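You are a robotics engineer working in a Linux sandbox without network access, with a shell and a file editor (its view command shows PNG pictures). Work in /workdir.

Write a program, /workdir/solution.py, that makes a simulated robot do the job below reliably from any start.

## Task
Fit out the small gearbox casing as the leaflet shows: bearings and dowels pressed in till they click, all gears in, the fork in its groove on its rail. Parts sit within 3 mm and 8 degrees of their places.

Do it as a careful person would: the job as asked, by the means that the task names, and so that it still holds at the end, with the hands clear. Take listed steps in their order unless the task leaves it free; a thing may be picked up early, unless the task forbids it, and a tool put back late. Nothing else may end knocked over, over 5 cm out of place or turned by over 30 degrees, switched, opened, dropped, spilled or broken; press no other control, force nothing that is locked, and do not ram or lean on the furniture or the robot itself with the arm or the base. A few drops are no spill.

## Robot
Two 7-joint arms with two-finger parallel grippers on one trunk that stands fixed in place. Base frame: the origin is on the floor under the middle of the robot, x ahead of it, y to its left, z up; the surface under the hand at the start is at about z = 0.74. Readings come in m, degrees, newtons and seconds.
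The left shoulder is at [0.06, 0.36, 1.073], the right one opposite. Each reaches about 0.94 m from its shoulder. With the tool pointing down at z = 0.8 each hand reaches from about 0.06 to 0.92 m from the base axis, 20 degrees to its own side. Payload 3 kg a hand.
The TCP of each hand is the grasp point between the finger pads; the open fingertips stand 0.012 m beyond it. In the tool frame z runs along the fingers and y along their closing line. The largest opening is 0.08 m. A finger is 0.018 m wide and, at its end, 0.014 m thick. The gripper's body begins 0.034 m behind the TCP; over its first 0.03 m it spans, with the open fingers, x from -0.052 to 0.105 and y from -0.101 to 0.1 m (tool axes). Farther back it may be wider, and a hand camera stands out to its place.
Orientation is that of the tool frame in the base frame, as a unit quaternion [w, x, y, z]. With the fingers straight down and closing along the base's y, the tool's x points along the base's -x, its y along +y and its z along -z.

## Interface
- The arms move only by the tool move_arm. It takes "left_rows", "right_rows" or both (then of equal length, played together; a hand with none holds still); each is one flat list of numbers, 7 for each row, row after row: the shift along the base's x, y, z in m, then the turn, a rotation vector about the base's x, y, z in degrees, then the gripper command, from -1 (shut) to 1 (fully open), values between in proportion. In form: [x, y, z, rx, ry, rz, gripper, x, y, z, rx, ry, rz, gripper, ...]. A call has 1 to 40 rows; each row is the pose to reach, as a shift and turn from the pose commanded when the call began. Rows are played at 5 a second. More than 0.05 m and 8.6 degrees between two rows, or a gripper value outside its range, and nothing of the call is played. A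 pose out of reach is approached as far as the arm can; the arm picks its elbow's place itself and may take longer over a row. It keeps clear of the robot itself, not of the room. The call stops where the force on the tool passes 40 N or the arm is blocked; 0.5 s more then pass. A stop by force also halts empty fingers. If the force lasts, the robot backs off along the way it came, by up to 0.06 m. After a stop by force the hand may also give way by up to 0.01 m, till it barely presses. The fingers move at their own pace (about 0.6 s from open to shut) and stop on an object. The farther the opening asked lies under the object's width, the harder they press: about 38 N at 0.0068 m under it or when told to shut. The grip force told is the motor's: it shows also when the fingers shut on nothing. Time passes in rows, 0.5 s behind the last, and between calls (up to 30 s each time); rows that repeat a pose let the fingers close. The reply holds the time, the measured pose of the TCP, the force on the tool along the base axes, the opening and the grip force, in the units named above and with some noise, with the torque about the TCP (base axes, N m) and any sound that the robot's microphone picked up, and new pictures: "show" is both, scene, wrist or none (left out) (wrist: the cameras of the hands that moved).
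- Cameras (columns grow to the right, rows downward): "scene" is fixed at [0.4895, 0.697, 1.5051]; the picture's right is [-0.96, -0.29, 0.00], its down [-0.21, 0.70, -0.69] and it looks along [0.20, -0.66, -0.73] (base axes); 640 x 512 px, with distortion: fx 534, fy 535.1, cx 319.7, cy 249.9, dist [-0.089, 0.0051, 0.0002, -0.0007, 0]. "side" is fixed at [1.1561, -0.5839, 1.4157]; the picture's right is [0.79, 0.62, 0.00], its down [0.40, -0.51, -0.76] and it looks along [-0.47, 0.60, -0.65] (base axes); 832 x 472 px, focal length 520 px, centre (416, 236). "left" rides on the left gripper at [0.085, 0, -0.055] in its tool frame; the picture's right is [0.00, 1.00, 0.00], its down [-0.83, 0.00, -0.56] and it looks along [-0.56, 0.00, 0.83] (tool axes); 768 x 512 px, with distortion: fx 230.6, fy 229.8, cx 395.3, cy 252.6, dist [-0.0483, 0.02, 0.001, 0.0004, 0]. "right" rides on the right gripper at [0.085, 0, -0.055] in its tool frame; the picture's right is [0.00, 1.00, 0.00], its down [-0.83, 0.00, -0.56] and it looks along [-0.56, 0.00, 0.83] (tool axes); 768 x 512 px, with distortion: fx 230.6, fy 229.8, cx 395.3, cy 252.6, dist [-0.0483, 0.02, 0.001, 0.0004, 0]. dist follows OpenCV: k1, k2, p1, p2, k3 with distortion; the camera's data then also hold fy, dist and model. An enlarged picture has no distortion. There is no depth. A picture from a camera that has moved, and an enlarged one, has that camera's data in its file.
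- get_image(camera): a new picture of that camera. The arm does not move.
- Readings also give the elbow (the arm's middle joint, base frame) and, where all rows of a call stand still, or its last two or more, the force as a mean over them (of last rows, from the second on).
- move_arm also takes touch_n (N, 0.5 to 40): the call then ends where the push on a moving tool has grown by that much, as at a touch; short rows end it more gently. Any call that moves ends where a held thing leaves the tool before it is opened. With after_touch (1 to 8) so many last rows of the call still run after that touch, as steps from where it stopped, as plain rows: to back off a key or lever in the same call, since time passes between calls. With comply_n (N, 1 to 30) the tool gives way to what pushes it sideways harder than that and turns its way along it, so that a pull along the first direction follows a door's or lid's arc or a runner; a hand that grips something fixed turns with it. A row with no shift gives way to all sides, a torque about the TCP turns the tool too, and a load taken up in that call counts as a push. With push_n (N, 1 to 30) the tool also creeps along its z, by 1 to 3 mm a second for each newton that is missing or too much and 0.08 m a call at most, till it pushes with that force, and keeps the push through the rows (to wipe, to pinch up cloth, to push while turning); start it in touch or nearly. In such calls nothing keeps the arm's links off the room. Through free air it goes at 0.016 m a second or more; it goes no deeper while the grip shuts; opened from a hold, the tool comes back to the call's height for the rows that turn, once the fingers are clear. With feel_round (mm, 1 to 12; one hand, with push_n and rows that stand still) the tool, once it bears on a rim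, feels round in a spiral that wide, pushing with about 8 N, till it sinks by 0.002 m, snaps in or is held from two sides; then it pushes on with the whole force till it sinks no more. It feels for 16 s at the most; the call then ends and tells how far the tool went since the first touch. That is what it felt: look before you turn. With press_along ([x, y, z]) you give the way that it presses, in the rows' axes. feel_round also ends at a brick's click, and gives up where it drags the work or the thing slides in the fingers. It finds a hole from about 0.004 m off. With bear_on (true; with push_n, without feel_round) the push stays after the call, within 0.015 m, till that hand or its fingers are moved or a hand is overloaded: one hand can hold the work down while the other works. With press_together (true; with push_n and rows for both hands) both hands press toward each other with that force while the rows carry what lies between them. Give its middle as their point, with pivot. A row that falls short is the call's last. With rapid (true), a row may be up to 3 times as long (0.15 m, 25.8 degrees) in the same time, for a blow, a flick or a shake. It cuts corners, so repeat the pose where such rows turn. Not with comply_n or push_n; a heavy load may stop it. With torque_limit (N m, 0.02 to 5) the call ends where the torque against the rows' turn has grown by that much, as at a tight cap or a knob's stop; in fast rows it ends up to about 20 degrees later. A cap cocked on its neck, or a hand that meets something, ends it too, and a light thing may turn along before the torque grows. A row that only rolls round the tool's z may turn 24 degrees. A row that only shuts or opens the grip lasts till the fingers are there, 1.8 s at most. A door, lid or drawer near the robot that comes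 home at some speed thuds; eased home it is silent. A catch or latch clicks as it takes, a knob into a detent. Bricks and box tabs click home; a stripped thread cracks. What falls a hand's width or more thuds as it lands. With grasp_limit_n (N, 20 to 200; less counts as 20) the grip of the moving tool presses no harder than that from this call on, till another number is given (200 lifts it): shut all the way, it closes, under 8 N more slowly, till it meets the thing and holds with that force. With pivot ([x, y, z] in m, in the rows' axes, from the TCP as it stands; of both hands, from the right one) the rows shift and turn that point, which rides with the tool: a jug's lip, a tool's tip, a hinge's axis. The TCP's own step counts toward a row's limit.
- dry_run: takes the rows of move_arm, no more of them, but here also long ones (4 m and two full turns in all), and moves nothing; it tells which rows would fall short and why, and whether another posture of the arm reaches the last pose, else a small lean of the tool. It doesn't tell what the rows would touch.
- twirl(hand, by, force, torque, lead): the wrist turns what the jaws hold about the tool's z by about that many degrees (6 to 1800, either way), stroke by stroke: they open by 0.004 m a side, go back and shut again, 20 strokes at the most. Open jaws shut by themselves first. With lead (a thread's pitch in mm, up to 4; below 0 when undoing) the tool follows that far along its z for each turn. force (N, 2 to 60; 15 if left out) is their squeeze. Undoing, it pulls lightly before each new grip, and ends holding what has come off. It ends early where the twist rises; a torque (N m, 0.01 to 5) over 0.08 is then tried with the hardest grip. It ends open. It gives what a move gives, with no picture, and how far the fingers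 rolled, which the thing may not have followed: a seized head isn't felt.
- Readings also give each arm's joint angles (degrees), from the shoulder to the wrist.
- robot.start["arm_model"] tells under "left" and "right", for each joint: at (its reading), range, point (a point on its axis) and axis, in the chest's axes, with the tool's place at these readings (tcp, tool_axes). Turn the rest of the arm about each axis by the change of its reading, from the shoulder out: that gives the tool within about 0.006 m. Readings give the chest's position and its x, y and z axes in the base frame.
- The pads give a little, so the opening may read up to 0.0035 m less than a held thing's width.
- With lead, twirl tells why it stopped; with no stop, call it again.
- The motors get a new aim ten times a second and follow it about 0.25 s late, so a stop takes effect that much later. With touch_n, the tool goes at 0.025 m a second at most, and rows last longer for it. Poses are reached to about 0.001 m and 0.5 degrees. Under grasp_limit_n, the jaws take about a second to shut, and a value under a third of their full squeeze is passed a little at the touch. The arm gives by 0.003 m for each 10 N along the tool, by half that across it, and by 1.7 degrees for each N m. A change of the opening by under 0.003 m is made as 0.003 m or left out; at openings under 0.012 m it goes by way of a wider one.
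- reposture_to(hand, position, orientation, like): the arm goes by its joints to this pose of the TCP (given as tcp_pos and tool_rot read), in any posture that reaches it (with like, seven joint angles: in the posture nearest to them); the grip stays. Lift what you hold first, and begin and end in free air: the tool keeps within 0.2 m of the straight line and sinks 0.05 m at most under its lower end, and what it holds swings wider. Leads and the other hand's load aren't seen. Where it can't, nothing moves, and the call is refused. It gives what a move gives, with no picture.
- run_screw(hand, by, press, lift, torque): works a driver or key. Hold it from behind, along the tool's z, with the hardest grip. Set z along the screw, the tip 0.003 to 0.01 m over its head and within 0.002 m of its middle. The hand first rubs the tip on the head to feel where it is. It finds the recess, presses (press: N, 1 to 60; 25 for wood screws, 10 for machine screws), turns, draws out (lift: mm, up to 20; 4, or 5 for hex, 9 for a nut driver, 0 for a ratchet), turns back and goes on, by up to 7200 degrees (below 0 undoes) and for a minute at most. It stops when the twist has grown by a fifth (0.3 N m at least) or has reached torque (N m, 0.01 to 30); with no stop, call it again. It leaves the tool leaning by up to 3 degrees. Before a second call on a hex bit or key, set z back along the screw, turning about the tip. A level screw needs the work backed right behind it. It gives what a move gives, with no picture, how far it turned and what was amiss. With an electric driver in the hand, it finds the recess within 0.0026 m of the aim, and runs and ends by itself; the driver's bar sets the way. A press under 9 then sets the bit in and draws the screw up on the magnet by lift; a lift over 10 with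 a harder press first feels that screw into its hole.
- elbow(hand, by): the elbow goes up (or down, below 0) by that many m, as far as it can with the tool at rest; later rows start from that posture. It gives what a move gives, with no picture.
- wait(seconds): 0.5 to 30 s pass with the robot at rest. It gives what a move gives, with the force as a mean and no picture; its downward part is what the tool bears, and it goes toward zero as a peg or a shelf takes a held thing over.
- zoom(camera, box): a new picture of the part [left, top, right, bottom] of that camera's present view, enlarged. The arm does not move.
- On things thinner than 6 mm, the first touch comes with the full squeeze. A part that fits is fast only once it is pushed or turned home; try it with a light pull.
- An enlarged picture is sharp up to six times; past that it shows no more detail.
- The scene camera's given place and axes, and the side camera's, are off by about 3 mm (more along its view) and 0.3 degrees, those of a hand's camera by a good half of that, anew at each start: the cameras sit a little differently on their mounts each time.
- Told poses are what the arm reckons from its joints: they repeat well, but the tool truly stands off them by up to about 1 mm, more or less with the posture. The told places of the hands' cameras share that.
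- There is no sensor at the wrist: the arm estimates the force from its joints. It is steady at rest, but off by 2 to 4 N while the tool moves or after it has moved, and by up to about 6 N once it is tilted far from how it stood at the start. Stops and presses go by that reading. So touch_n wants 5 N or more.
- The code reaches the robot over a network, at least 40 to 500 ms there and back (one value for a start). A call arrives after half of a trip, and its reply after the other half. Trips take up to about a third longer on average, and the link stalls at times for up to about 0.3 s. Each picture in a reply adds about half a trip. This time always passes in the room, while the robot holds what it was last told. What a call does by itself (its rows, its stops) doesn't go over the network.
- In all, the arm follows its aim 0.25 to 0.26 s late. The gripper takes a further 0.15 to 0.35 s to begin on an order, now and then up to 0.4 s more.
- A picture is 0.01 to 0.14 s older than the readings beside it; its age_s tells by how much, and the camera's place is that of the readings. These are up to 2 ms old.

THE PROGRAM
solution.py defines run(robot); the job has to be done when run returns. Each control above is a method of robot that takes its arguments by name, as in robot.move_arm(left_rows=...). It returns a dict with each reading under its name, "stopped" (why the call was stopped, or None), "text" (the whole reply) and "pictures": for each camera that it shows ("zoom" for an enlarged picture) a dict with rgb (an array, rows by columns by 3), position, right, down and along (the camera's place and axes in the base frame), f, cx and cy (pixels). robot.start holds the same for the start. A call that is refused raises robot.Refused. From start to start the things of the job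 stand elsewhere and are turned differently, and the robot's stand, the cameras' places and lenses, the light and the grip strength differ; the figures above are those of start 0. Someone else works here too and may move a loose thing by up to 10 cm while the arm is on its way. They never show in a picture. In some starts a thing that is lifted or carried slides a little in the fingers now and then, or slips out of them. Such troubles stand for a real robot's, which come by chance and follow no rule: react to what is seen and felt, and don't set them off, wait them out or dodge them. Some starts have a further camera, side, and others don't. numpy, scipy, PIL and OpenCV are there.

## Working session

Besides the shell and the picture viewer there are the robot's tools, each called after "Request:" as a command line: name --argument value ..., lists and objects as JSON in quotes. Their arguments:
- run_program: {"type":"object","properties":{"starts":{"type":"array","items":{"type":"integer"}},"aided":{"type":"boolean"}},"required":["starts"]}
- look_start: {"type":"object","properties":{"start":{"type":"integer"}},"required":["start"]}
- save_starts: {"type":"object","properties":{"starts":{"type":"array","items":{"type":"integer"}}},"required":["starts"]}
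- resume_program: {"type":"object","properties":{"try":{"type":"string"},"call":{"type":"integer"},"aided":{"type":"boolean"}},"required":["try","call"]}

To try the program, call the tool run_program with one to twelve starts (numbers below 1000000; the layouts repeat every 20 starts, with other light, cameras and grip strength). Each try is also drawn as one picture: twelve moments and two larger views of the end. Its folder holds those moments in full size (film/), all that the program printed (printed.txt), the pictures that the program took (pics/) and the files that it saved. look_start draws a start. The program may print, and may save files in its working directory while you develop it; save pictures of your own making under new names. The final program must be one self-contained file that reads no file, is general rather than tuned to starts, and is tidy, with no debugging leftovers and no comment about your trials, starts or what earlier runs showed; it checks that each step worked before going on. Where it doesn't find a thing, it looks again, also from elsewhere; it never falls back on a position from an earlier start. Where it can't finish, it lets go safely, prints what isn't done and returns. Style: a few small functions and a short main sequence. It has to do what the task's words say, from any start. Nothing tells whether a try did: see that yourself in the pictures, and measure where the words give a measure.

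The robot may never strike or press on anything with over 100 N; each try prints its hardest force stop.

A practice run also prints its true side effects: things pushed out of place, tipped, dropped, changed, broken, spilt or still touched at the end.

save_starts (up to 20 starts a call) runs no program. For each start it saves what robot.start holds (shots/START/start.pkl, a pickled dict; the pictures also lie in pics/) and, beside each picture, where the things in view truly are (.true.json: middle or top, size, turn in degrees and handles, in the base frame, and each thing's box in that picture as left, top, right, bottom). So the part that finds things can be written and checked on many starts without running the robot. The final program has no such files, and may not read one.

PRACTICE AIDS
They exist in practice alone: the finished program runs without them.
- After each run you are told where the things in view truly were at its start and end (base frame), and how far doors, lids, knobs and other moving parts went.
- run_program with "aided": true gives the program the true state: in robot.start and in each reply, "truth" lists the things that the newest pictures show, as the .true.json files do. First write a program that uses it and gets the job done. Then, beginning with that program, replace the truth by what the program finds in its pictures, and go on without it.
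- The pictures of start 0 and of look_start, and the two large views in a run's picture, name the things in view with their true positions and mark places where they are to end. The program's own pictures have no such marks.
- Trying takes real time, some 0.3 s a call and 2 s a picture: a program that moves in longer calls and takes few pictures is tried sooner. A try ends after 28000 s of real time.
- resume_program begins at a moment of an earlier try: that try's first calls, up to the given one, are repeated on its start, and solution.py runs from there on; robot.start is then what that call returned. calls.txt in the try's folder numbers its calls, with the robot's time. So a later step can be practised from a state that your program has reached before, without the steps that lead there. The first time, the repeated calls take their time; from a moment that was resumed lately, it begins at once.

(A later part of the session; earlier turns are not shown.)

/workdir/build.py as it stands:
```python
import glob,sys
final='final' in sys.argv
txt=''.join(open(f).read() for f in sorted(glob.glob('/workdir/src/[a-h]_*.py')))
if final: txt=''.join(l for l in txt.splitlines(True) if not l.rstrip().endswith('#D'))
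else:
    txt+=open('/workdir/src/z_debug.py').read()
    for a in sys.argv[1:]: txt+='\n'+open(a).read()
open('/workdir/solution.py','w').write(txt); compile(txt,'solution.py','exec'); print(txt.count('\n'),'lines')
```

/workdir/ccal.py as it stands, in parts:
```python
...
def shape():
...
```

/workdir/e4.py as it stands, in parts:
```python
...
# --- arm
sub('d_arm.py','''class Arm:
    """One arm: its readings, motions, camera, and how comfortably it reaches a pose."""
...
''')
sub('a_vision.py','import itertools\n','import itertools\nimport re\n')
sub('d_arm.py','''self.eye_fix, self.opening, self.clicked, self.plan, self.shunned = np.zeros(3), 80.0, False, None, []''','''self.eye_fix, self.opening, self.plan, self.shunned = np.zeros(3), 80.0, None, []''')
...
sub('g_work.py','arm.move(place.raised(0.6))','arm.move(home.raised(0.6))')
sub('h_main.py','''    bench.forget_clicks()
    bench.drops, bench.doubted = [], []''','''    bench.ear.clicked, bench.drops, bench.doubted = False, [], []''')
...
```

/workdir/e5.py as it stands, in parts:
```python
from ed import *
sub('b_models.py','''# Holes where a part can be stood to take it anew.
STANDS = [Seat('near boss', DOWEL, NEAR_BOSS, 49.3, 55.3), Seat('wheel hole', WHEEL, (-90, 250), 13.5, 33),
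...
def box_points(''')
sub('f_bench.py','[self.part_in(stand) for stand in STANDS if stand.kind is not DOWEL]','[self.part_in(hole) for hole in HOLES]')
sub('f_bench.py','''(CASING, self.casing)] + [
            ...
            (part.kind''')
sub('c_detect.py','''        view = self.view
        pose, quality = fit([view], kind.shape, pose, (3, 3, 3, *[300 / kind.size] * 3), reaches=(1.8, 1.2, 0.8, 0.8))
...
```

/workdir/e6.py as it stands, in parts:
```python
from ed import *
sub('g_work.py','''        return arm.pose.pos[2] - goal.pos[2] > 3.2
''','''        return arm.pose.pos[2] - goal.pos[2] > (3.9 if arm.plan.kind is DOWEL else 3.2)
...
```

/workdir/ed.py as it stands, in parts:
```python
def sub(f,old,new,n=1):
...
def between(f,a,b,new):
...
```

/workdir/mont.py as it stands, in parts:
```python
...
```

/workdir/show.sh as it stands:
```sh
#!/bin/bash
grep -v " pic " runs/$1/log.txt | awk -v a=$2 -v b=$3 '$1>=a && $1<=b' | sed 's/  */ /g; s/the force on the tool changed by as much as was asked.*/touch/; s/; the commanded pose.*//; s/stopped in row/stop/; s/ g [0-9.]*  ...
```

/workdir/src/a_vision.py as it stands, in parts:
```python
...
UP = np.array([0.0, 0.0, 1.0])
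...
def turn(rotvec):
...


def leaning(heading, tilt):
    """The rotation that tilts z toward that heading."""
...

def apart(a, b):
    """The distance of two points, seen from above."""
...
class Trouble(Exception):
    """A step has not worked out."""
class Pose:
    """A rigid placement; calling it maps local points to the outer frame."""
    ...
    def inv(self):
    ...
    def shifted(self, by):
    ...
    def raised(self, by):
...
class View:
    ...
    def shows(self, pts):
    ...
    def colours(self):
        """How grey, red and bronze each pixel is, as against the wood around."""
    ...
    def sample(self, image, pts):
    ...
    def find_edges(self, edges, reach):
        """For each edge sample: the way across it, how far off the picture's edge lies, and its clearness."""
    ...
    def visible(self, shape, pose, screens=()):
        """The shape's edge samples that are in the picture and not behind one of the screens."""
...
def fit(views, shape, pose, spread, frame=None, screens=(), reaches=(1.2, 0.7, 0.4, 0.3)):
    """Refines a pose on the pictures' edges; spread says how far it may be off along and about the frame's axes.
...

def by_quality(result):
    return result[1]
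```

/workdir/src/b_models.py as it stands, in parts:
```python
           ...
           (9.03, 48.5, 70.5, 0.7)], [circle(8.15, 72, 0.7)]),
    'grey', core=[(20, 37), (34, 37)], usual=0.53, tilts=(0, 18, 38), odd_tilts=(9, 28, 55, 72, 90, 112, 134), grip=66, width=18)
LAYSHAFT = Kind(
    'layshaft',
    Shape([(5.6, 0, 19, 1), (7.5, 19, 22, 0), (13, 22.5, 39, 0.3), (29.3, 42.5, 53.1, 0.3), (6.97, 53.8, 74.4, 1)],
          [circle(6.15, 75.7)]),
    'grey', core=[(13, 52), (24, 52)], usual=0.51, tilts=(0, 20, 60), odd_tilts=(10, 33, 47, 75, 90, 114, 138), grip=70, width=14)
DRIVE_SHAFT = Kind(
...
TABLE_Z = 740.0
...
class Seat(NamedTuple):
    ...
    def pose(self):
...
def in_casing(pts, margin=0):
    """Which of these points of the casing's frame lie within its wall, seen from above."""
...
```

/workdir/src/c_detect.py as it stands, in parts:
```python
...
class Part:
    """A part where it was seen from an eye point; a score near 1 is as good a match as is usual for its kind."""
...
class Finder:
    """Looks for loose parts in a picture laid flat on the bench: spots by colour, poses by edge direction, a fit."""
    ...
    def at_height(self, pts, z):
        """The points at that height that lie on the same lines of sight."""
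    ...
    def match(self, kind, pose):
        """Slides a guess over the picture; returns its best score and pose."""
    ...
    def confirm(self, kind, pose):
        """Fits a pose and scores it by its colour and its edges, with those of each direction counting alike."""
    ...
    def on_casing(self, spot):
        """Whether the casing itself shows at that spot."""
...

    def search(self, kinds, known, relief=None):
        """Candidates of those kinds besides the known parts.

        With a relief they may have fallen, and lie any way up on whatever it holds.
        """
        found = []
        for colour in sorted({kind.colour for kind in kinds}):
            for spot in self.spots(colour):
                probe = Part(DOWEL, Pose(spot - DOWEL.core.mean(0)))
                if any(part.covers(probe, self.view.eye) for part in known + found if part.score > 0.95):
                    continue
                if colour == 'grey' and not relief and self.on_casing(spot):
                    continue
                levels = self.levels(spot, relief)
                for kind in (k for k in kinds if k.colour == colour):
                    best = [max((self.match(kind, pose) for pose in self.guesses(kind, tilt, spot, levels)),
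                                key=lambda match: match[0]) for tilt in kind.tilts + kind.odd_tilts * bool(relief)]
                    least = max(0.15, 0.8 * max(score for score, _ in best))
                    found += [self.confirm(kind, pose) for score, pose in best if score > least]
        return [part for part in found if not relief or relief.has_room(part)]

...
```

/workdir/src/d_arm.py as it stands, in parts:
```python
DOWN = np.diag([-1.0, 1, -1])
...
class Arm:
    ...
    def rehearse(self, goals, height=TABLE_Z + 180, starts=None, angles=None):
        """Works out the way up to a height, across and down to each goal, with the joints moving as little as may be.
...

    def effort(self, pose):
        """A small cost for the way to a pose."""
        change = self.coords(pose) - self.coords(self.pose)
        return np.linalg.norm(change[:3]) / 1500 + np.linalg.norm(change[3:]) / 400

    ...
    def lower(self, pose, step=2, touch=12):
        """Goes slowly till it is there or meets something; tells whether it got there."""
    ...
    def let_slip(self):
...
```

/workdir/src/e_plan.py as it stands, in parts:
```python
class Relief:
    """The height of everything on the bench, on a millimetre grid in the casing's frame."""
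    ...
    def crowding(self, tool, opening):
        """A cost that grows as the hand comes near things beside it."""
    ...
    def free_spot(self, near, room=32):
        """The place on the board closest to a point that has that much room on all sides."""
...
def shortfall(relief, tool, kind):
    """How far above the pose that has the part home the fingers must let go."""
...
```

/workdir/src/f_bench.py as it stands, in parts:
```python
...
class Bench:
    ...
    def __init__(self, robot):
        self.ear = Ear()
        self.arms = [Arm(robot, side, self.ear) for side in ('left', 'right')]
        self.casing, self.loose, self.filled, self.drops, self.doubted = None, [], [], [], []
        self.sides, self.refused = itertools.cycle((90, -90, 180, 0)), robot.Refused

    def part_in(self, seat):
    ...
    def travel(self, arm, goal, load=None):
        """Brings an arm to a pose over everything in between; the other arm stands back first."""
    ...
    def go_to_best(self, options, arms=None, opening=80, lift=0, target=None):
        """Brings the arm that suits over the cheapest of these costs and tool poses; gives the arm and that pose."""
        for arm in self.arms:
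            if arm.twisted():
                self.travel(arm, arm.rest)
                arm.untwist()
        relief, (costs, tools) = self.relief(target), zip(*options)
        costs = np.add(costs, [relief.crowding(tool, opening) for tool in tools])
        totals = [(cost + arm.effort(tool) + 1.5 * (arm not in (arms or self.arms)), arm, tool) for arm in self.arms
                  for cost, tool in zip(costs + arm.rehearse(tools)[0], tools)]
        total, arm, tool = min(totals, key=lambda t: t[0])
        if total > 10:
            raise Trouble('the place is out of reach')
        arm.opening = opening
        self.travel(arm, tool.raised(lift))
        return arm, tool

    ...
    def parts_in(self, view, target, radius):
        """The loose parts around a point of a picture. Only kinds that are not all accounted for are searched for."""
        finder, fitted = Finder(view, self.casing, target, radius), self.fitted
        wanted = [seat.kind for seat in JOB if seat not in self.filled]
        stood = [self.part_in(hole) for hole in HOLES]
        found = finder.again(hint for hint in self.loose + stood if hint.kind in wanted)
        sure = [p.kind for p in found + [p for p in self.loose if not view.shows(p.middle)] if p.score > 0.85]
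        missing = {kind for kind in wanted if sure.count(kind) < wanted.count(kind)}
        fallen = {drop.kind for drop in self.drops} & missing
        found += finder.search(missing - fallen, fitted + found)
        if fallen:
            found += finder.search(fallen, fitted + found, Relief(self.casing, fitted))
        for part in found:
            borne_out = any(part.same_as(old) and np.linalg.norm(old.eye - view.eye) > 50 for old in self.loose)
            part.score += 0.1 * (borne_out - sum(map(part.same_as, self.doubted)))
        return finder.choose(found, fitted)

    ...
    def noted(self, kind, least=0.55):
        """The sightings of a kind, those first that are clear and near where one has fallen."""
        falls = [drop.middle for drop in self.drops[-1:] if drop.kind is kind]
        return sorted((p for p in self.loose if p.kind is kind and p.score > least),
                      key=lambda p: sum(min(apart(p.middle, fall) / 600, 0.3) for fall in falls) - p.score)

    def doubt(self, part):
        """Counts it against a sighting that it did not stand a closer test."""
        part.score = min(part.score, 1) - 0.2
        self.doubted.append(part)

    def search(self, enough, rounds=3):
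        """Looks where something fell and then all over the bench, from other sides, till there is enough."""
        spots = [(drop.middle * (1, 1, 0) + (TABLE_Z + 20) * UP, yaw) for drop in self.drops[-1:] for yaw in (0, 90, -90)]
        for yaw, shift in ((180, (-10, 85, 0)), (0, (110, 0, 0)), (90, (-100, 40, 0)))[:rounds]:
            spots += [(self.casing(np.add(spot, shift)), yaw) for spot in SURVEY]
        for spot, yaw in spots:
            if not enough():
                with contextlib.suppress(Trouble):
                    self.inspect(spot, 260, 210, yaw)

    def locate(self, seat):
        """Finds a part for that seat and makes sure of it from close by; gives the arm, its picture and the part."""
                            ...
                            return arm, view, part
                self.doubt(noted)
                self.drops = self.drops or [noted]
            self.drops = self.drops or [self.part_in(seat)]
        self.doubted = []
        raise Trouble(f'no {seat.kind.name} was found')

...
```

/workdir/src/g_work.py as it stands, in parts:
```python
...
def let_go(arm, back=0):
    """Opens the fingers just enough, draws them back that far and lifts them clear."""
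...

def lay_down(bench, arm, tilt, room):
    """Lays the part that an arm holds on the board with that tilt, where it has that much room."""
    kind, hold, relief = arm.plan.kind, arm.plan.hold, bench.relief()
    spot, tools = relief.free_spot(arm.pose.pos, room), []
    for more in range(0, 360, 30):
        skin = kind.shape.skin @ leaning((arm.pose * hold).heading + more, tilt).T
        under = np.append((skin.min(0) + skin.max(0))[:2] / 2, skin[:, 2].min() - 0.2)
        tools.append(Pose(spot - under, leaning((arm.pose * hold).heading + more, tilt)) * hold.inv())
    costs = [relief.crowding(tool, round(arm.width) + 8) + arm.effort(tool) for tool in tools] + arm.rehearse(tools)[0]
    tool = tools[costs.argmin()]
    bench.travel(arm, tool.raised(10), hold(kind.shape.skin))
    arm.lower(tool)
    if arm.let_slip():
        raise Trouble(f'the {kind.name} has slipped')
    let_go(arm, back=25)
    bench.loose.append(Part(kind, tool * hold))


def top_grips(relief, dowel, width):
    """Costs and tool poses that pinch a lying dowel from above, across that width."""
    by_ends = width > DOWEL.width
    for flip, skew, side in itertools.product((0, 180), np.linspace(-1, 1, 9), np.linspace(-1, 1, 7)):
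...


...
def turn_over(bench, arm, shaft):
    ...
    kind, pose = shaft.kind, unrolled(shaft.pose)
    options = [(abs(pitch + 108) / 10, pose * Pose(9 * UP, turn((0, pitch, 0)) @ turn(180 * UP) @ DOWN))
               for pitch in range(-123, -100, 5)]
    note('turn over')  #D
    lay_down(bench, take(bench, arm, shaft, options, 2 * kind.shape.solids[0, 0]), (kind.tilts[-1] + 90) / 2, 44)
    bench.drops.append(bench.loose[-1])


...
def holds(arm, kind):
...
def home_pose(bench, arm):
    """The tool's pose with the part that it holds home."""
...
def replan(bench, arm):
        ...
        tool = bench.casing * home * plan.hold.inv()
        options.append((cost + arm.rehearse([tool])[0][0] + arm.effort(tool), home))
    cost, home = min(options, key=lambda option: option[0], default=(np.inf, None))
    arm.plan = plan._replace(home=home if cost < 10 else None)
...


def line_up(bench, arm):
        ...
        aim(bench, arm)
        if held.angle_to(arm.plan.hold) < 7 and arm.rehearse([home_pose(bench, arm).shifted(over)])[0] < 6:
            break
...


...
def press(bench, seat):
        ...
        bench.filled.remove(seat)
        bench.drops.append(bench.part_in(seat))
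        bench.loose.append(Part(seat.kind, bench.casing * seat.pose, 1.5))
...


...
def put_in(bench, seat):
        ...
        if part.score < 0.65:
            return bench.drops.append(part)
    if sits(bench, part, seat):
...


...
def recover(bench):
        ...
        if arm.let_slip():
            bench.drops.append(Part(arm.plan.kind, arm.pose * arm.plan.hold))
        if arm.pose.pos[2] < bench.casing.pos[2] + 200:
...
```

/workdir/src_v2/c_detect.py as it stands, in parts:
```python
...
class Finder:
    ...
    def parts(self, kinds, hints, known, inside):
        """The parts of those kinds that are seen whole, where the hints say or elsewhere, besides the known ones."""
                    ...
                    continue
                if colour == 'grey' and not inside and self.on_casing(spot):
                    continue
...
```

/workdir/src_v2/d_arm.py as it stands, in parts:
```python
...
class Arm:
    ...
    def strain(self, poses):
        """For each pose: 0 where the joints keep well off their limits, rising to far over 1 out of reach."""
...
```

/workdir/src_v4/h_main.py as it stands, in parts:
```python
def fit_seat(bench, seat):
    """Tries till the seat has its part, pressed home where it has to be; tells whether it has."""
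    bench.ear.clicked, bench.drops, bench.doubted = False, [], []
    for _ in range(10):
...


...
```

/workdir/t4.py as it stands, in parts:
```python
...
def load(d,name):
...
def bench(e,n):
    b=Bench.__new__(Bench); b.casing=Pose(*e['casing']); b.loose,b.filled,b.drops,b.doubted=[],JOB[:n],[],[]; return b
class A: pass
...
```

```bash
cd /workdir; python - <<'E'
from ed import *
sub('f_bench.py','''                self.doubt(noted)
                self.drops = self.drops or [noted]
            self.drops = self.drops or [self.part_in(seat)]
''','''                self.doubt(noted)
            self.lost = seat.kind
''')
sub('f_bench.py','''        self.casing, self.loose, self.filled, self.drops, self.doubted = None, [], [], [], []
''','''        self.casing, self.loose, self.filled = None, [], []
        self.lost, self.drops, self.doubted = None, [], []
''')
sub('f_bench.py','''        fallen = {drop.kind for drop in self.drops} & missing
        found += finder.search(missing - fallen, fitted + found)
        if fallen:
            found += finder.search(fallen, fitted + found, Relief(self.casing, fitted))
''','''        found += finder.search(missing - {self.lost}, fitted + found)
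        if self.lost in missing:
            inside = any(in_casing(self.casing.inv()(drop), 70) for drop in self.drops)
            found += finder.search([self.lost], fitted + found, Relief(self.casing, fitted), inside)
''')
sub('f_bench.py','''        falls = [drop.middle for drop in self.drops[-1:] if drop.kind is kind]
        return sorted((p for p in self.loose if p.kind is kind and p.score > least),
                      key=lambda p: sum(min(apart(p.middle, fall) / 600, 0.3) for fall in falls) - p.score)
''','''        return sorted((p for p in self.loose if p.kind is kind and p.score > least),
                      key=lambda p: sum(min(apart(p.middle, drop) / 600, 0.3) for drop in self.drops[-1:]) - p.score)

    def lose(self, part):
        """Notes that a part may have fallen from where it was."""
        self.lost = part.kind
        self.drops.append(part.middle)
''')
sub('f_bench.py','''        """Looks where something fell and then all over the bench, from other sides, till there is enough."""
        spots = [(drop.middle * (1, 1, 0) + (TABLE_Z + 20) * UP, yaw) for drop in self.drops[-1:] for yaw in (0, 90, -90)]
''','''        """Looks where something fell or was missed, then all over the bench from other sides, till there is enough."""
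        last = self.drops[-1:] or [part.middle for part in self.doubted[:1]]
        spots = [(spot * (1, 1, 0) + (TABLE_Z + 20) * UP, yaw) for spot in last for yaw in (0, 90, -90)]
''')
sub('c_detect.py','''    def search(self, kinds, known, relief=None):
        """Candidates of those kinds besides the known parts.

        With a relief they may have fallen, and lie any way up on whatever it holds.
''','''    def search(self, kinds, known, relief=None, inside=False):
        """Candidates of those kinds besides the known parts, outside the casing or also inside it.

        With a relief they may have fallen, and lie any way up on whatever it holds.
''')
sub('c_detect.py',"if colour == 'grey' and not relief and self.on_casing(spot):","if colour == 'grey' and not inside and self.on_casing(spot):")
sub('g_work.py',"    bench.drops.append(bench.loose[-1])\n","    bench.lost = kind\n")
sub('g_work.py',"bench.drops.append(bench.part_in(seat))","bench.lose(bench.part_in(seat))")
sub('g_work.py',"return bench.drops.append(part)","return bench.lose(part)")
sub('g_work.py',"bench.drops.append(Part(arm.plan.kind, arm.pose * arm.plan.hold))","bench.lose(Part(arm.plan.kind, arm.pose * arm.plan.hold))")
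sub('h_main.py',"bench.ear.clicked, bench.drops, bench.doubted = False, [], []","bench.ear.clicked, bench.lost, bench.drops, bench.doubted = False, None, [], []")
between('g_work.py','def lay_down(','def top_grips','''def lay_down(bench, arm, tilt, room):
    """Lays the part that an arm holds on the board with that tilt, where it has that much room."""
    kind, hold, relief = arm.plan.kind, arm.plan.hold, bench.relief()
    spot, options = relief.free_spot(arm.pose.pos, room), []
    for more in range(0, 360, 30):
        rot = leaning((arm.pose * hold).heading + more, tilt)
        skin = kind.shape.skin @ rot.T
        tool = Pose(spot - (*(skin.min(0) + skin.max(0))[:2] / 2, skin[:, 2].min()), rot) * hold.inv()
        short = shortfall(relief, tool, kind)
        tool = tool.raised(short)
        options.append((short / 3 + relief.crowding(tool, kind.width + 8) + arm.strain(tool) + arm.effort(tool), tool))
    tool = cheapest(options)[1]
    bench.travel(arm, tool.raised(10), hold(kind.shape.skin))
    arm.lower(tool)
    if arm.let_slip():
        raise Trouble(f'the {kind.name} has slipped')
    let_go(arm, back=25)
    bench.loose.append(Part(kind, tool * hold))


''')
sub('g_work.py','''    options = [(abs(pitch + 108) / 10, pose * Pose(9 * UP, turn((0, pitch, 0)) @ turn(180 * UP) @ DOWN))
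               for pitch in range(-123, -100, 5)]
''','''    options = [(abs(pitch + 110) / 5 - flip / 100, pose * Pose(9 * UP, turn((0, pitch, 0)) @ turn(flip * UP) @ DOWN))
               for pitch in range(-125, -100, 5) for flip in (0, 180)]
''')
sub('g_work.py',"(kind.tilts[-1] + 90) / 2, 44)","60 + kind.tilts[-1] / 3, 44)")
sub('d_arm.py','''    def effort(self, pose):''','''    def strain(self, pose):
        return self.rehearse([pose])[0][0]

    def effort(self, pose):''')
sub('g_work.py',"arm.rehearse([home_pose(bench, arm).shifted(over)])[0] < 6","arm.strain(home_pose(bench, arm)) < 6")
sub('g_work.py',"cost + arm.rehearse([tool])[0][0] + arm.effort(tool)","cost + arm.strain(tool) + arm.effort(tool)")
sub('g_work.py',"    cost, home = min(options, key=lambda option: option[0], default=(np.inf, None))","    cost, home = cheapest(options + [(np.inf, None)])")
sub('f_bench.py',"total, arm, tool = min(totals, key=lambda t: t[0])","total, arm, tool = cheapest(totals)")
sub('a_vision.py','''def by_quality(result):
    return result[1]
''','''def by_quality(result):
    return result[1]


def cheapest(options):
    return min(options, key=lambda option: option[0])
''')
E
grep -n "drops" src/*.py | cut -c1-140; python build.py x3.py
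```

```text
src/f_bench.py:30:        self.lost, self.drops, self.doubted = None, [], []
src/f_bench.py:153:            inside = any(in_casing(self.casing.inv()(drop), 70) for drop in self.drops)
src/f_bench.py:178:                      key=lambda p: sum(min(apart(p.middle, drop) / 600, 0.3) for drop in self.drops[-1:]) - p.score)
src/f_bench.py:183:        self.drops.append(part.middle)
src/f_bench.py:192:        last = self.drops[-1:] or [part.middle for part in self.doubted[:1]]
src/h_main.py:5:    bench.ear.clicked, bench.lost, bench.drops, bench.doubted = False, None, [], []
1815 lines
```

Request:
resume_program --try "021_start85" --call 146 --aided true

```text
start 85: the program ran to its end; ended at 591 s after 113 calls; force stops 0; side effects: none; picture: runs/023_start85/film.png
truly, at the start (base frame, m): ring magnet middle [0.515, -0.036, 0.757], turned -73.0 degrees; final drive wheel middle [0.535, 0.305, 0.789], turned -90.0 degrees; two-gear layshaft middle [0.7, 0.226, 0.79], turned 28.0 degrees; reverse gear middle [0.505, 0.032, 0.758], turned -23.0 degrees; grooved drive shaft middle [0.552, 0.399, 0.79], turned 93.0 degrees; bronze selector fork middle [0.605, -0.286, 0.754], turned -146.0 degrees; selector rail middle [0.53, 0.215, 0.797], turned -90.0 degrees; red-sealed bearing middle [0.493, 0.12, 0.758], turned 55.0 degrees; small sealed bearing middle [0.488, -0.141, 0.757], turned -113.0 degrees; small sealed bearing middle [0.588, -0.15, 0.757], turned -13.0 degrees; locating dowel middle [0.547, -0.187, 0.757], turned 90.0 degrees; locating dowel middle [0.609, -0.227, 0.757], turned -14.0 degrees; casing parts board middle [0.59, 0.05, 0.756], turned -90.0 degrees; small gearbox casing middle [0.623, 0.051, 0.785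], turned -90.0 degrees
truly, at the end (base frame, m): ring magnet middle [0.583, 0.033, 0.773], turned -74.0 degrees; final drive wheel middle [0.625, 0.107, 0.797], turned -90.0 degrees; two-gear layshaft middle [0.625, 0.055, 0.799], turned 74.0 degrees; reverse gear middle [0.505, 0.032, 0.758], turned -23.0 degrees; grooved drive shaft middle [0.552, 0.399, 0.79], turned 93.0 degrees; bronze selector fork middle [0.605, -0.286, 0.754], turned -147.0 degrees; selector rail middle [0.53, 0.215, 0.797], turned -90.0 degrees; small sealed bearing middle [0.625, 0.009, 0.775], turned -158.0 degrees; small sealed bearing middle [0.625, 0.055, 0.775], turned 46.0 degrees; locating dowel middle [0.547, -0.187, 0.757], turned 90.0 degrees; locating dowel middle [0.609, -0.227, 0.757], turned -14.0 degrees; small gearbox casing middle [0.623, 0.051, 0.785], turned -90.0 degrees; casing parts board middle [0.59, 0.05, 0.756], turned -90.0 degrees; gearbox leaflet middle [0.937, 0.054, 0.873], turned -78.0 degrees
True
fitted 6 clock 590.8 cpu 124 calls 108
```

```bash
cd /workdir; ./show.sh 023_start85 366 1200 200 | head -90
```

```text
 367 seen drive shaft 0.77 (-71.0 346.3 72.3) t3
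 367 ===== layshaft
 378 seen 
 381 seen layshaft 0.71 (156.4 164.1 20.8) t139
 396 seen layshaft 0.73 (157.4 161.5 19.6) t140
 396 plan none
 408 close wide 0.64
 408 close layshaft 0.80 (0.49 2.62 1.69) 133.68
 408 part est (772.0 218.7 771.0) tilt 134.15 low -1.09 est-true (-0.95 -0.27 1.05) true tilt 133.00
 408 turn over
 416 mv l 6 touch_n at (751.7 217.0 790.9) err (-0.77 0.04 0.21) 0.00 F (1.50 0.90 0.20) w 18.70 
 425 mv l 6 touch_n at (481.0 115.2 775.8) err (-0.43 -0.13 0.42) 0.00 F (2.40 0.80 0.10) w 11.20 
 430 ===== layshaft
 434 untwisted left (-17.6 -39.8 -0.80 162.5 -0.70 57.4 -17.8)
 442 seen reverse gear 0.91 (-120.5 -21.9 26.2) t0; selector rail 0.89 (-144.2 70.6 100.7) t1; selector rail 0.67 (-94.1 160.5 100.2) t1
 448 seen 
 463 seen 
 483 seen selector rail 1.16 (-95.1 160.3 100.0) t1
 504 seen selector fork 0.98 (-22.3 -342.6 17.5) t2; dowel 1.07 (-75.9 -240.1 16.7) t84; dowel 0.80 (-13.7 -279.9 15.5) t88
 515 untwisted right (-17.5 -40.0 -0.90 162.7 -0.80 57.2 -17.9)
 524 seen dowel 1.02 (-12.8 -281.1 15.1) t88; dowel 0.95 (-74.4 -239.9 17.4) t85; reverse gear 0.70 (-117.6 -21.2 24.7) t1
 532 seen selector rail 1.16 (-93.7 162.7 100.4) t0
 550 seen drive shaft 1.06 (-74.4 347.9 69.4) t0; layshaft 1.01 (-118.0 83.1 42.7) t61; selector rail 1.08 (-94.6 159.6 99.2) t1
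 559 seen reverse gear 0.82 (-119.6 -20.0 26.6) t1; layshaft 0.67 (-120.0 82.8 40.9) t60
 559 plan 1.6 l pick(y-142 t5) place(y-135 t55) -> layshaft contact 14.5
 567 close wide 0.75
 567 close layshaft 0.75 (0.32 -0.50 0.72) 61.12
 567 part est (493.7 129.2 775.0) tilt 61.48 low -0.57 est-true (-1.30 -0.82 0.03) true tilt 61.00
 567 plan 1.5 l pick(y-142 t6) place(y-135 t55) -> layshaft contact 14.5
 572 mv l 6 touch_n at (516.3 146.7 795.1) err (-0.06 0.11 -0.42) 0.00 F (2.90 1.30 1.10) w 20.50 
 577 hold 1.11 shift (0.17 -0.01 -0.13) rot (0.04 6.2 -0.39) w 13.30
 577 hand est (626.3 57.9 862.7) tilt 6.01 low 64.55 est-true (0.33 -0.06 -0.33) true tilt 5.00
 577 refit (0.63 0.56 0.28) -0.03 0.09 0.51
 582 mv l 8 touch_n at (622.4 53.2 863.3) err (-0.06 -0.46 -0.31) 0.00 F (2.40 1.10 -1.70) w 13.30 
 582 hold 1.10 shift (0.04 -0.01 0.02) rot (-0.01 -0.09 -0.59) w 13.30
 582 hand est (624.8 55.0 828.0) tilt 0.00 low 29.93 est-true (-0.21 0.03 -0.01) true tilt 1.00
 582 refit (-0.14 -0.24 0.13) -0.03 0.10 0.48
 584 over est (624.6 55.5 821.2) tilt 0.00 low 22.98
 588 mv l 12 touch_n at (622.1 53.1 835.4) err (0.32 -0.07 -0.15) 0.00 F (2.70 2.70 -4.20) w 13.30 
 588 depth (0.00 0.00 0.00)
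 591 check 0.77 (0.05 -0.74 -0.19) 0.12
 591 check est (624.7 54.7 799.5) tilt 0.12 low 1.30 est-true (-0.26 -0.34 0.48) true tilt 0.00
```

View /workdir/runs/023_start85/film.png

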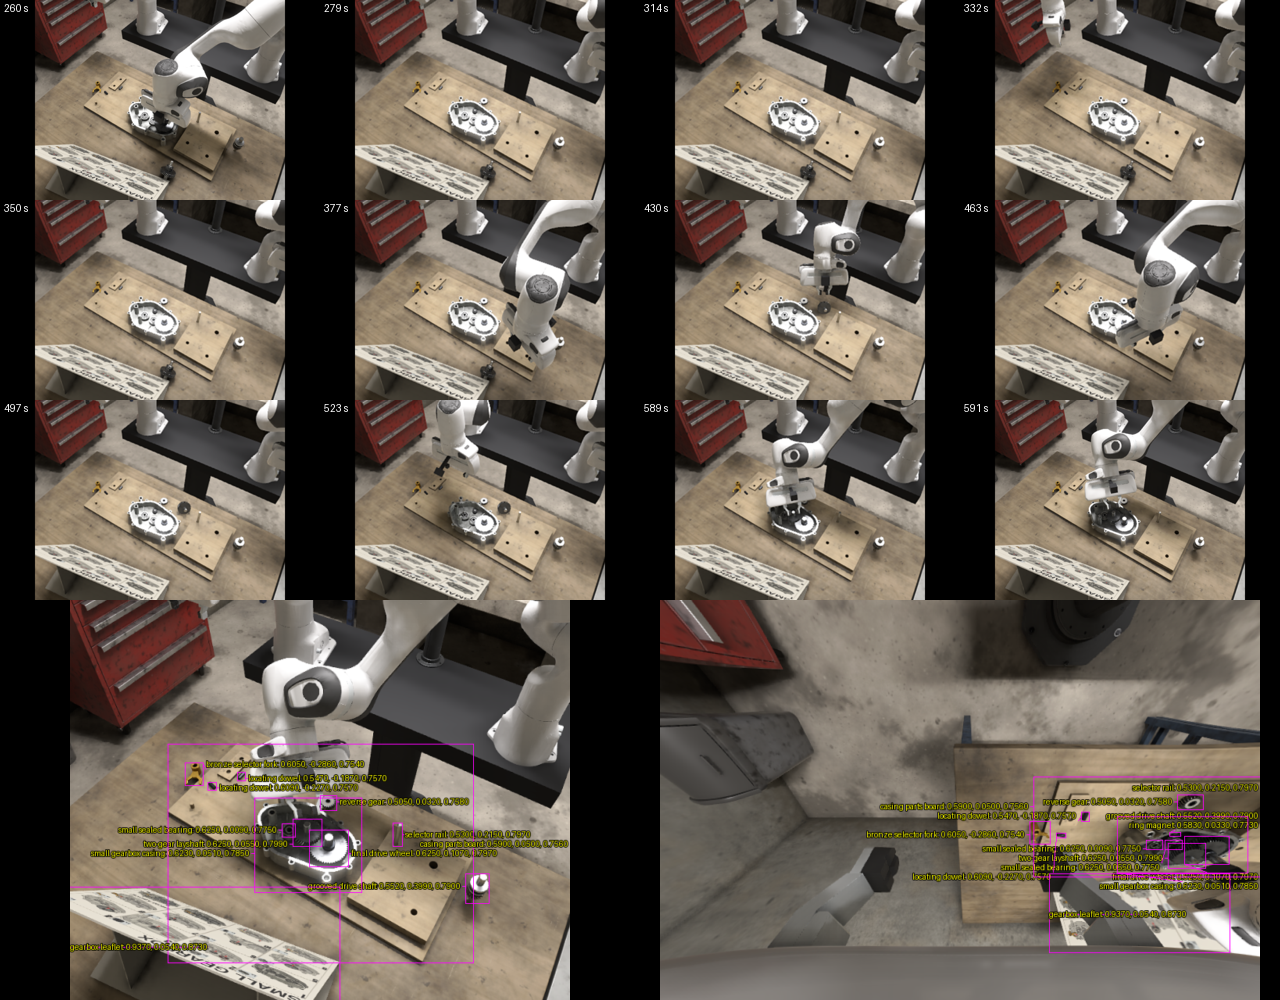

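```bash
cd /workdir; R=runs/023_start85; grep " pic " $R/log.txt | awk '$1>=396{printf "%s:%s ", $1,$3}'; L=$(grep " pic " $R/log.txt | awk '$1==408||$1==442||$1==550||$1==559||$1==567||$1==396{printf "'$R'/%s.jpg ", $3}'); python mont.py m1.png 3 0.7 $L
```

```text
396:d016_seen 408:d017_close 442:d018_seen 448:d019_seen 463:d020_seen 483:d021_seen 504:d022_seen 524:d023_seen 532:d024_seen 550:d025_seen 559:d026_seen 567:d027_close 577:d028_hand 577:d029_casing 582:d030_hand 582:d031_casing 591:d032_check 
```

View /workdir/m1.png

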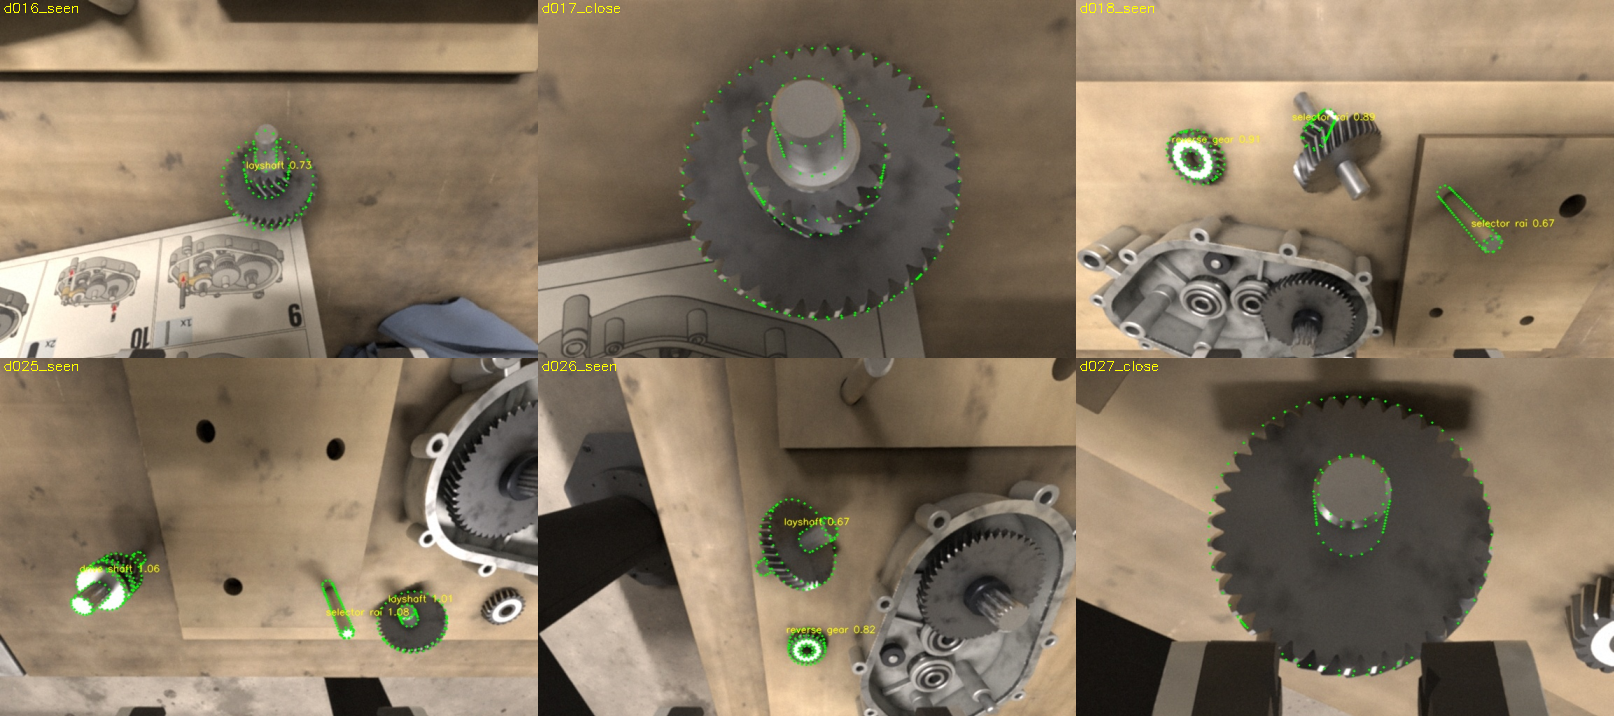

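```bash
cd /workdir; export OMP_NUM_THREADS=1 OPENBLAS_NUM_THREADS=1; python build.py >/dev/null; sed -i 's/b.loose,b.filled,b.drops,b.doubted=\[\],JOB\[:n\],\[\],\[\]/b.loose,b.filled,b.drops,b.doubted,b.lost=[],JOB[:n],[],[],None/' t4.py; cat > t6.py <<'E'
from t4 import *
d='runs/023_start85'
D=pickle.load(open(d+'/data.pkl','rb'))
K=LAYSHAFT
for ref,names in (('d017_close',['d014_seen','d015_seen','d016_seen']),('d027_close',['d018_seen','d021_seen','d024_seen','d025_seen','d026_seen'])):
  true=Pose(*D[ref]['pose'])
  for name in names:
    v,e=load(d,name)
    if not v.shows(true(K.shape.skin)).all(): continue
    b=bench(e,5); mid=true(K.core.mean(0))
    f=Finder(v,b.casing,mid,140)
    p=f.confirm(K,true); m=f.match(K,true)
    q=fit([v],K.shape,true,[3]*6,reaches=(1.8,1.2,.8,.8))[1]/K.usual
    fill=v.sample(f.colours['grey'],true(K.core)[None]).mean()
    sp=[apart(f.at_height(s,mid[2]),mid) for s in f.spots('grey')]
    found=f.search([K],b.fitted,Relief(b.casing,b.fitted))
    print(name,'true %.2f q %.2f fill %.2f match %.2f'%(p.score,q,fill,m[0]),'spots',np.sort(sp)[:3].round(),[('%.2f'%x.score,round(np.linalg.norm(x.middle-mid)),round(x.pose.tilt)) for x in sorted(found,key=lambda x:-x.score)[:7]])
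    ed=v.visible(K.shape,p.pose); ac,off,cl=v.find_edges(ed,0.8); loc=p.pose.inv()(ed[:,:3]); r=np.hypot(*loc[:,:2].T).round(0)
    ag=cl/(1+(off*ed[:,6]/0.5)**2)
    print('     ',[(x,int((r==x).sum()),'%.2f'%cl[r==x].mean(),'%.2f'%ag[r==x].mean()) for x in np.unique(r)])
E
python t6.py
```

```text
d014_seen true 0.77 q 0.77 fill 0.94 match 0.19 spots [ 7.  8. 18.] [('0.68', 2, 140), ('0.63', 14, 60), ('0.62', 15, 60), ('0.62', 34, 32), ('0.60', 26, 47), ('0.60', 26, 47), ('0.60', 13, 73)]
      [(np.float64(6.0), 45, '0.58', '0.42'), (np.float64(13.0), 70, '0.51', '0.38'), (np.float64(29.0), 100, '0.50', '0.42')]
d015_seen true 0.77 q 0.77 fill 0.95 match 0.19 spots [ 5. 16. 64.] [('0.71', 2, 139), ('0.66', 14, 59), ('0.60', 26, 48), ('0.59', 11, 73), ('0.59', 11, 114), ('0.58', 35, 32), ('0.51', 29, 32)]
      [(np.float64(6.0), 45, '0.62', '0.38'), (np.float64(13.0), 72, '0.51', '0.37'), (np.float64(29.0), 100, '0.52', '0.44')]
d016_seen true 0.76 q 0.75 fill 0.88 match 0.20 spots [ 6. 45. 49.] [('0.55', 21, 45), ('0.54', 4, 138), ('0.52', 30, 21), ('0.49', 30, 32)]
      [(np.float64(6.0), 45, '0.52', '0.38'), (np.float64(13.0), 69, '0.53', '0.46'), (np.float64(29.0), 96, '0.48', '0.43')]
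d018_seen true 0.49 q 0.79 fill 0.43 match 0.17 spots [ 0. 12. 63.] [('0.58', 10, 60), ('0.58', 10, 60), ('0.54', 17, 91), ('0.53', 86, 77), ('0.51', 11, 92), ('0.50', 14, 49), ('0.46', 8, 49)]
      [(np.float64(6.0), 43, '0.50', '0.32'), (np.float64(7.0), 51, '0.55', '0.42'), (np.float64(13.0), 26, '0.71', '0.65'), (np.float64(29.0), 99, '0.65', '0.56')]
d021_seen true 1.15 q 1.15 fill 0.71 match 0.40 spots [10. 37. 37.] [('1.13', 2, 62), ('1.04', 2, 66), ('0.61', 90, 59), ('0.58', 112, 136), ('0.58', 89, 46), ('0.56', 76, 31), ('0.56', 85, 140)]
      [(np.float64(6.0), 18, '0.77', '0.38'), (np.float64(7.0), 51, '0.78', '0.60'), (np.float64(29.0), 101, '0.75', '0.66')]
d024_seen true 0.54 q 1.01 fill 0.43 match 0.15 spots [ 4.  6. 19.] [('0.53', 2, 59), ('0.53', 2, 59), ('0.52', 2, 59), ('0.47', 11, 46), ('0.47', 11, 46), ('0.42', 13, 49)]
      [(np.float64(6.0), 35, '0.66', '0.42'), (np.float64(7.0), 51, '0.65', '0.54'), (np.float64(13.0), 4, '0.71', '0.68'), (np.float64(29.0), 100, '0.73', '0.59')]
d025_seen true 1.05 q 1.06 fill 0.70 match 0.37 spots [ 2. 10. 32.] [('1.01', 1, 67), ('1.01', 2, 62), ('0.60', 148, 76), ('0.45', 147, 92), ('0.43', 147, 22), ('0.40', 156, 47), ('0.39', 137, 138)]
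      [(np.float64(6.0), 18, '0.78', '0.43'), (np.float64(7.0), 51, '0.77', '0.58'), (np.float64(29.0), 103, '0.71', '0.58')]
d026_seen true 0.57 q 0.84 fill 0.50 match 0.19 spots [ 1.  9. 20.] [('0.57', 1, 60), ('0.57', 1, 60), ('0.57', 1, 60), ('0.56', 132, 115), ('0.54', 11, 115), ('0.54', 11, 115), ('0.52', 132, 113)]
      [(np.float64(6.0), 37, '0.51', '0.38'), (np.float64(7.0), 51, '0.61', '0.48'), (np.float64(13.0), 9, '0.62', '0.56'), (np.float64(29.0), 99, '0.64', '0.54')]
```

```bash
cd /workdir; export OMP_NUM_THREADS=1 OPENBLAS_NUM_THREADS=1; python - <<'E'
from ed import *
sub('b_models.py',"""    'grey', core=[(20, 37), (34, 37)], usual=0.53, tilts=(0, 18, 38), odd_tilts=(9, 28, 55, 72, 90, 112, 134), grip=66, width=18)""","""    'grey', core=[(20, 37), (34, 37)], usual=0.53, tilts=(0, 18, 38), odd_tilts=(9, 28, 55, 72, 90, 112, 134),
    grip=66, width=18, fill=0.55)""")
sub('b_models.py',"""    'grey', core=[(13, 52), (24, 52)], usual=0.51, tilts=(0, 20, 60), odd_tilts=(10, 33, 47, 75, 90, 114, 138), grip=70, width=14)""","""    'grey', core=[(13, 52), (24, 52)], usual=0.51, tilts=(0, 20, 60), odd_tilts=(10, 33, 47, 75, 90, 114, 134),
    grip=70, width=14, fill=0.45)""")
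sub('g_work.py',"    bench.lost = kind\n","    bench.lose(bench.loose[-1])\n")
sub('f_bench.py',"in_casing(self.casing.inv()(drop), 70)","in_casing(self.casing.inv()(drop), 45)")
E
python build.py; python t6.py | grep -v float64; grep -n "!!" -B8 runs/021_start82/log.txt | grep -v " pic " | cut -c1-200 | head -40; grep -n "=====\|!!\|rail" runs/021_start93/log.txt | cut -c1-170 | sed -n 12,70p
```

```text
1805 lines
d014_seen true 0.77 q 0.77 fill 0.94 match 0.19 spots [ 7.  8. 18.] [('0.64', 130, 10), ('0.63', 35, 31), ('0.63', 14, 60), ('0.62', 15, 60), ('0.62', 1, 139), ('0.61', 35, 32), ('0.60', 26, 47)]
d015_seen true 0.77 q 0.77 fill 0.95 match 0.19 spots [ 5. 16. 64.] [('0.66', 14, 59), ('0.62', 1, 135), ('0.60', 26, 48), ('0.60', 35, 32), ('0.59', 11, 73), ('0.59', 11, 114), ('0.51', 29, 32)]
d016_seen true 0.76 q 0.75 fill 0.88 match 0.20 spots [ 6. 45. 49.] [('0.65', 86, 91), ('0.62', 4, 133), ('0.59', 32, 13), ('0.58', 93, 113), ('0.58', 30, 21), ('0.57', 99, 92), ('0.56', 98, 91)]
d018_seen true 0.77 q 0.79 fill 0.43 match 0.26 spots [ 0. 12. 63.] [('0.77', 1, 59), ('0.77', 1, 59), ('0.66', 14, 48), ('0.63', 24, 32), ('0.60', 1, 75), ('0.60', 27, 19), ('0.58', 30, 10)]
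d021_seen true 1.15 q 1.15 fill 0.71 match 0.40 spots [10. 37. 37.] [('1.13', 2, 62), ('1.06', 2, 66), ('0.94', 21, 49), ('0.88', 88, 131), ('0.85', 88, 131), ('0.75', 76, 31), ('0.72', 86, 76)]
d024_seen true 0.84 q 1.01 fill 0.43 match 0.24 spots [ 4.  6. 19.] [('0.82', 2, 59), ('0.82', 2, 59), ('0.81', 2, 59), ('0.71', 154, 115), ('0.71', 148, 134), ('0.67', 153, 112), ('0.66', 124, 90)]
d025_seen true 1.07 q 1.06 fill 0.70 match 0.37 spots [ 2. 10. 32.] [('1.04', 2, 61), ('1.01', 1, 67), ('0.92', 17, 49), ('0.66', 126, 90), ('0.63', 115, 19), ('0.62', 146, 134), ('0.61', 147, 22)]
d026_seen true 0.84 q 0.84 fill 0.50 match 0.29 spots [ 1.  9. 20.] [('0.84', 1, 60), ('0.84', 1, 60), ('0.83', 1, 60), ('0.68', 7, 47), ('0.68', 7, 47), ('0.67', 2, 71), ('0.66', 6, 49)]
270-  388 plan 0.5 r pick(y-0 t3) place(y45 t0) -> selector rail contact 14.0
271-  392 close wide 0.61
272-  392 close selector rail 0.66 (7.0 -0.52 1.67) 2.38
274-  392    part est (530.4 115.2 817.5) tilt 2.88 low 0.64 est-true (0.45 0.17 20.5) true tilt 0.00
275-  392 plan 0.5 r pick(y0 t3) place(y45 t0) -> selector rail contact 14.0
276-  396    mv r 6 touch_n at (532.5 115.2 858.4) err (0.45 0.07 -0.43) 0.00 F (1.00 1.30 0.10) w 15.40 g 0.00 q [25,40,23,96,-16,49,54] 
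277:  397 !! the fingers missed the selector rail
195:  280 ===== reverse gear
222:  321 ===== drive shaft
248:  358 ===== selector fork
257:  372 !! the fingers met something on the way down
259:  374 ===== selector fork
285:  412 ===== selector rail
294:  434 seen selector rail 0.86 (-93.8 159.7 100.0) t0
302:  449 seen selector rail 0.75 (-93.8 159.4 100.1) t0
310:  462 seen selector rail 0.67 (-94.0 159.7 100.1) t0
320:  486 seen selector rail 0.67 (-103.2 154.5 88.0) t1
324:  491 !! no selector rail was found
325:  491 ===== selector rail
330:  502 seen selector rail 1.06 (-93.8 159.8 100.0) t0
332:  505 seen selector rail 0.76 (-94.2 159.7 100.5) t2
334:  505 plan 0.6 r pick(y210 t2) place(y135 t0) -> selector rail contact 14.0
335:  508 close selector rail 0.78 (-0.06 -0.17 0.52) 1.09
338:  508 plan 0.4 r pick(y210 t0) place(y135 t0) -> selector rail contact 14.5
359:  537 ===== far dowel
388:  578 ===== far dowel
420:  624 ===== near dowel
430:  653 ===== near dowel
```

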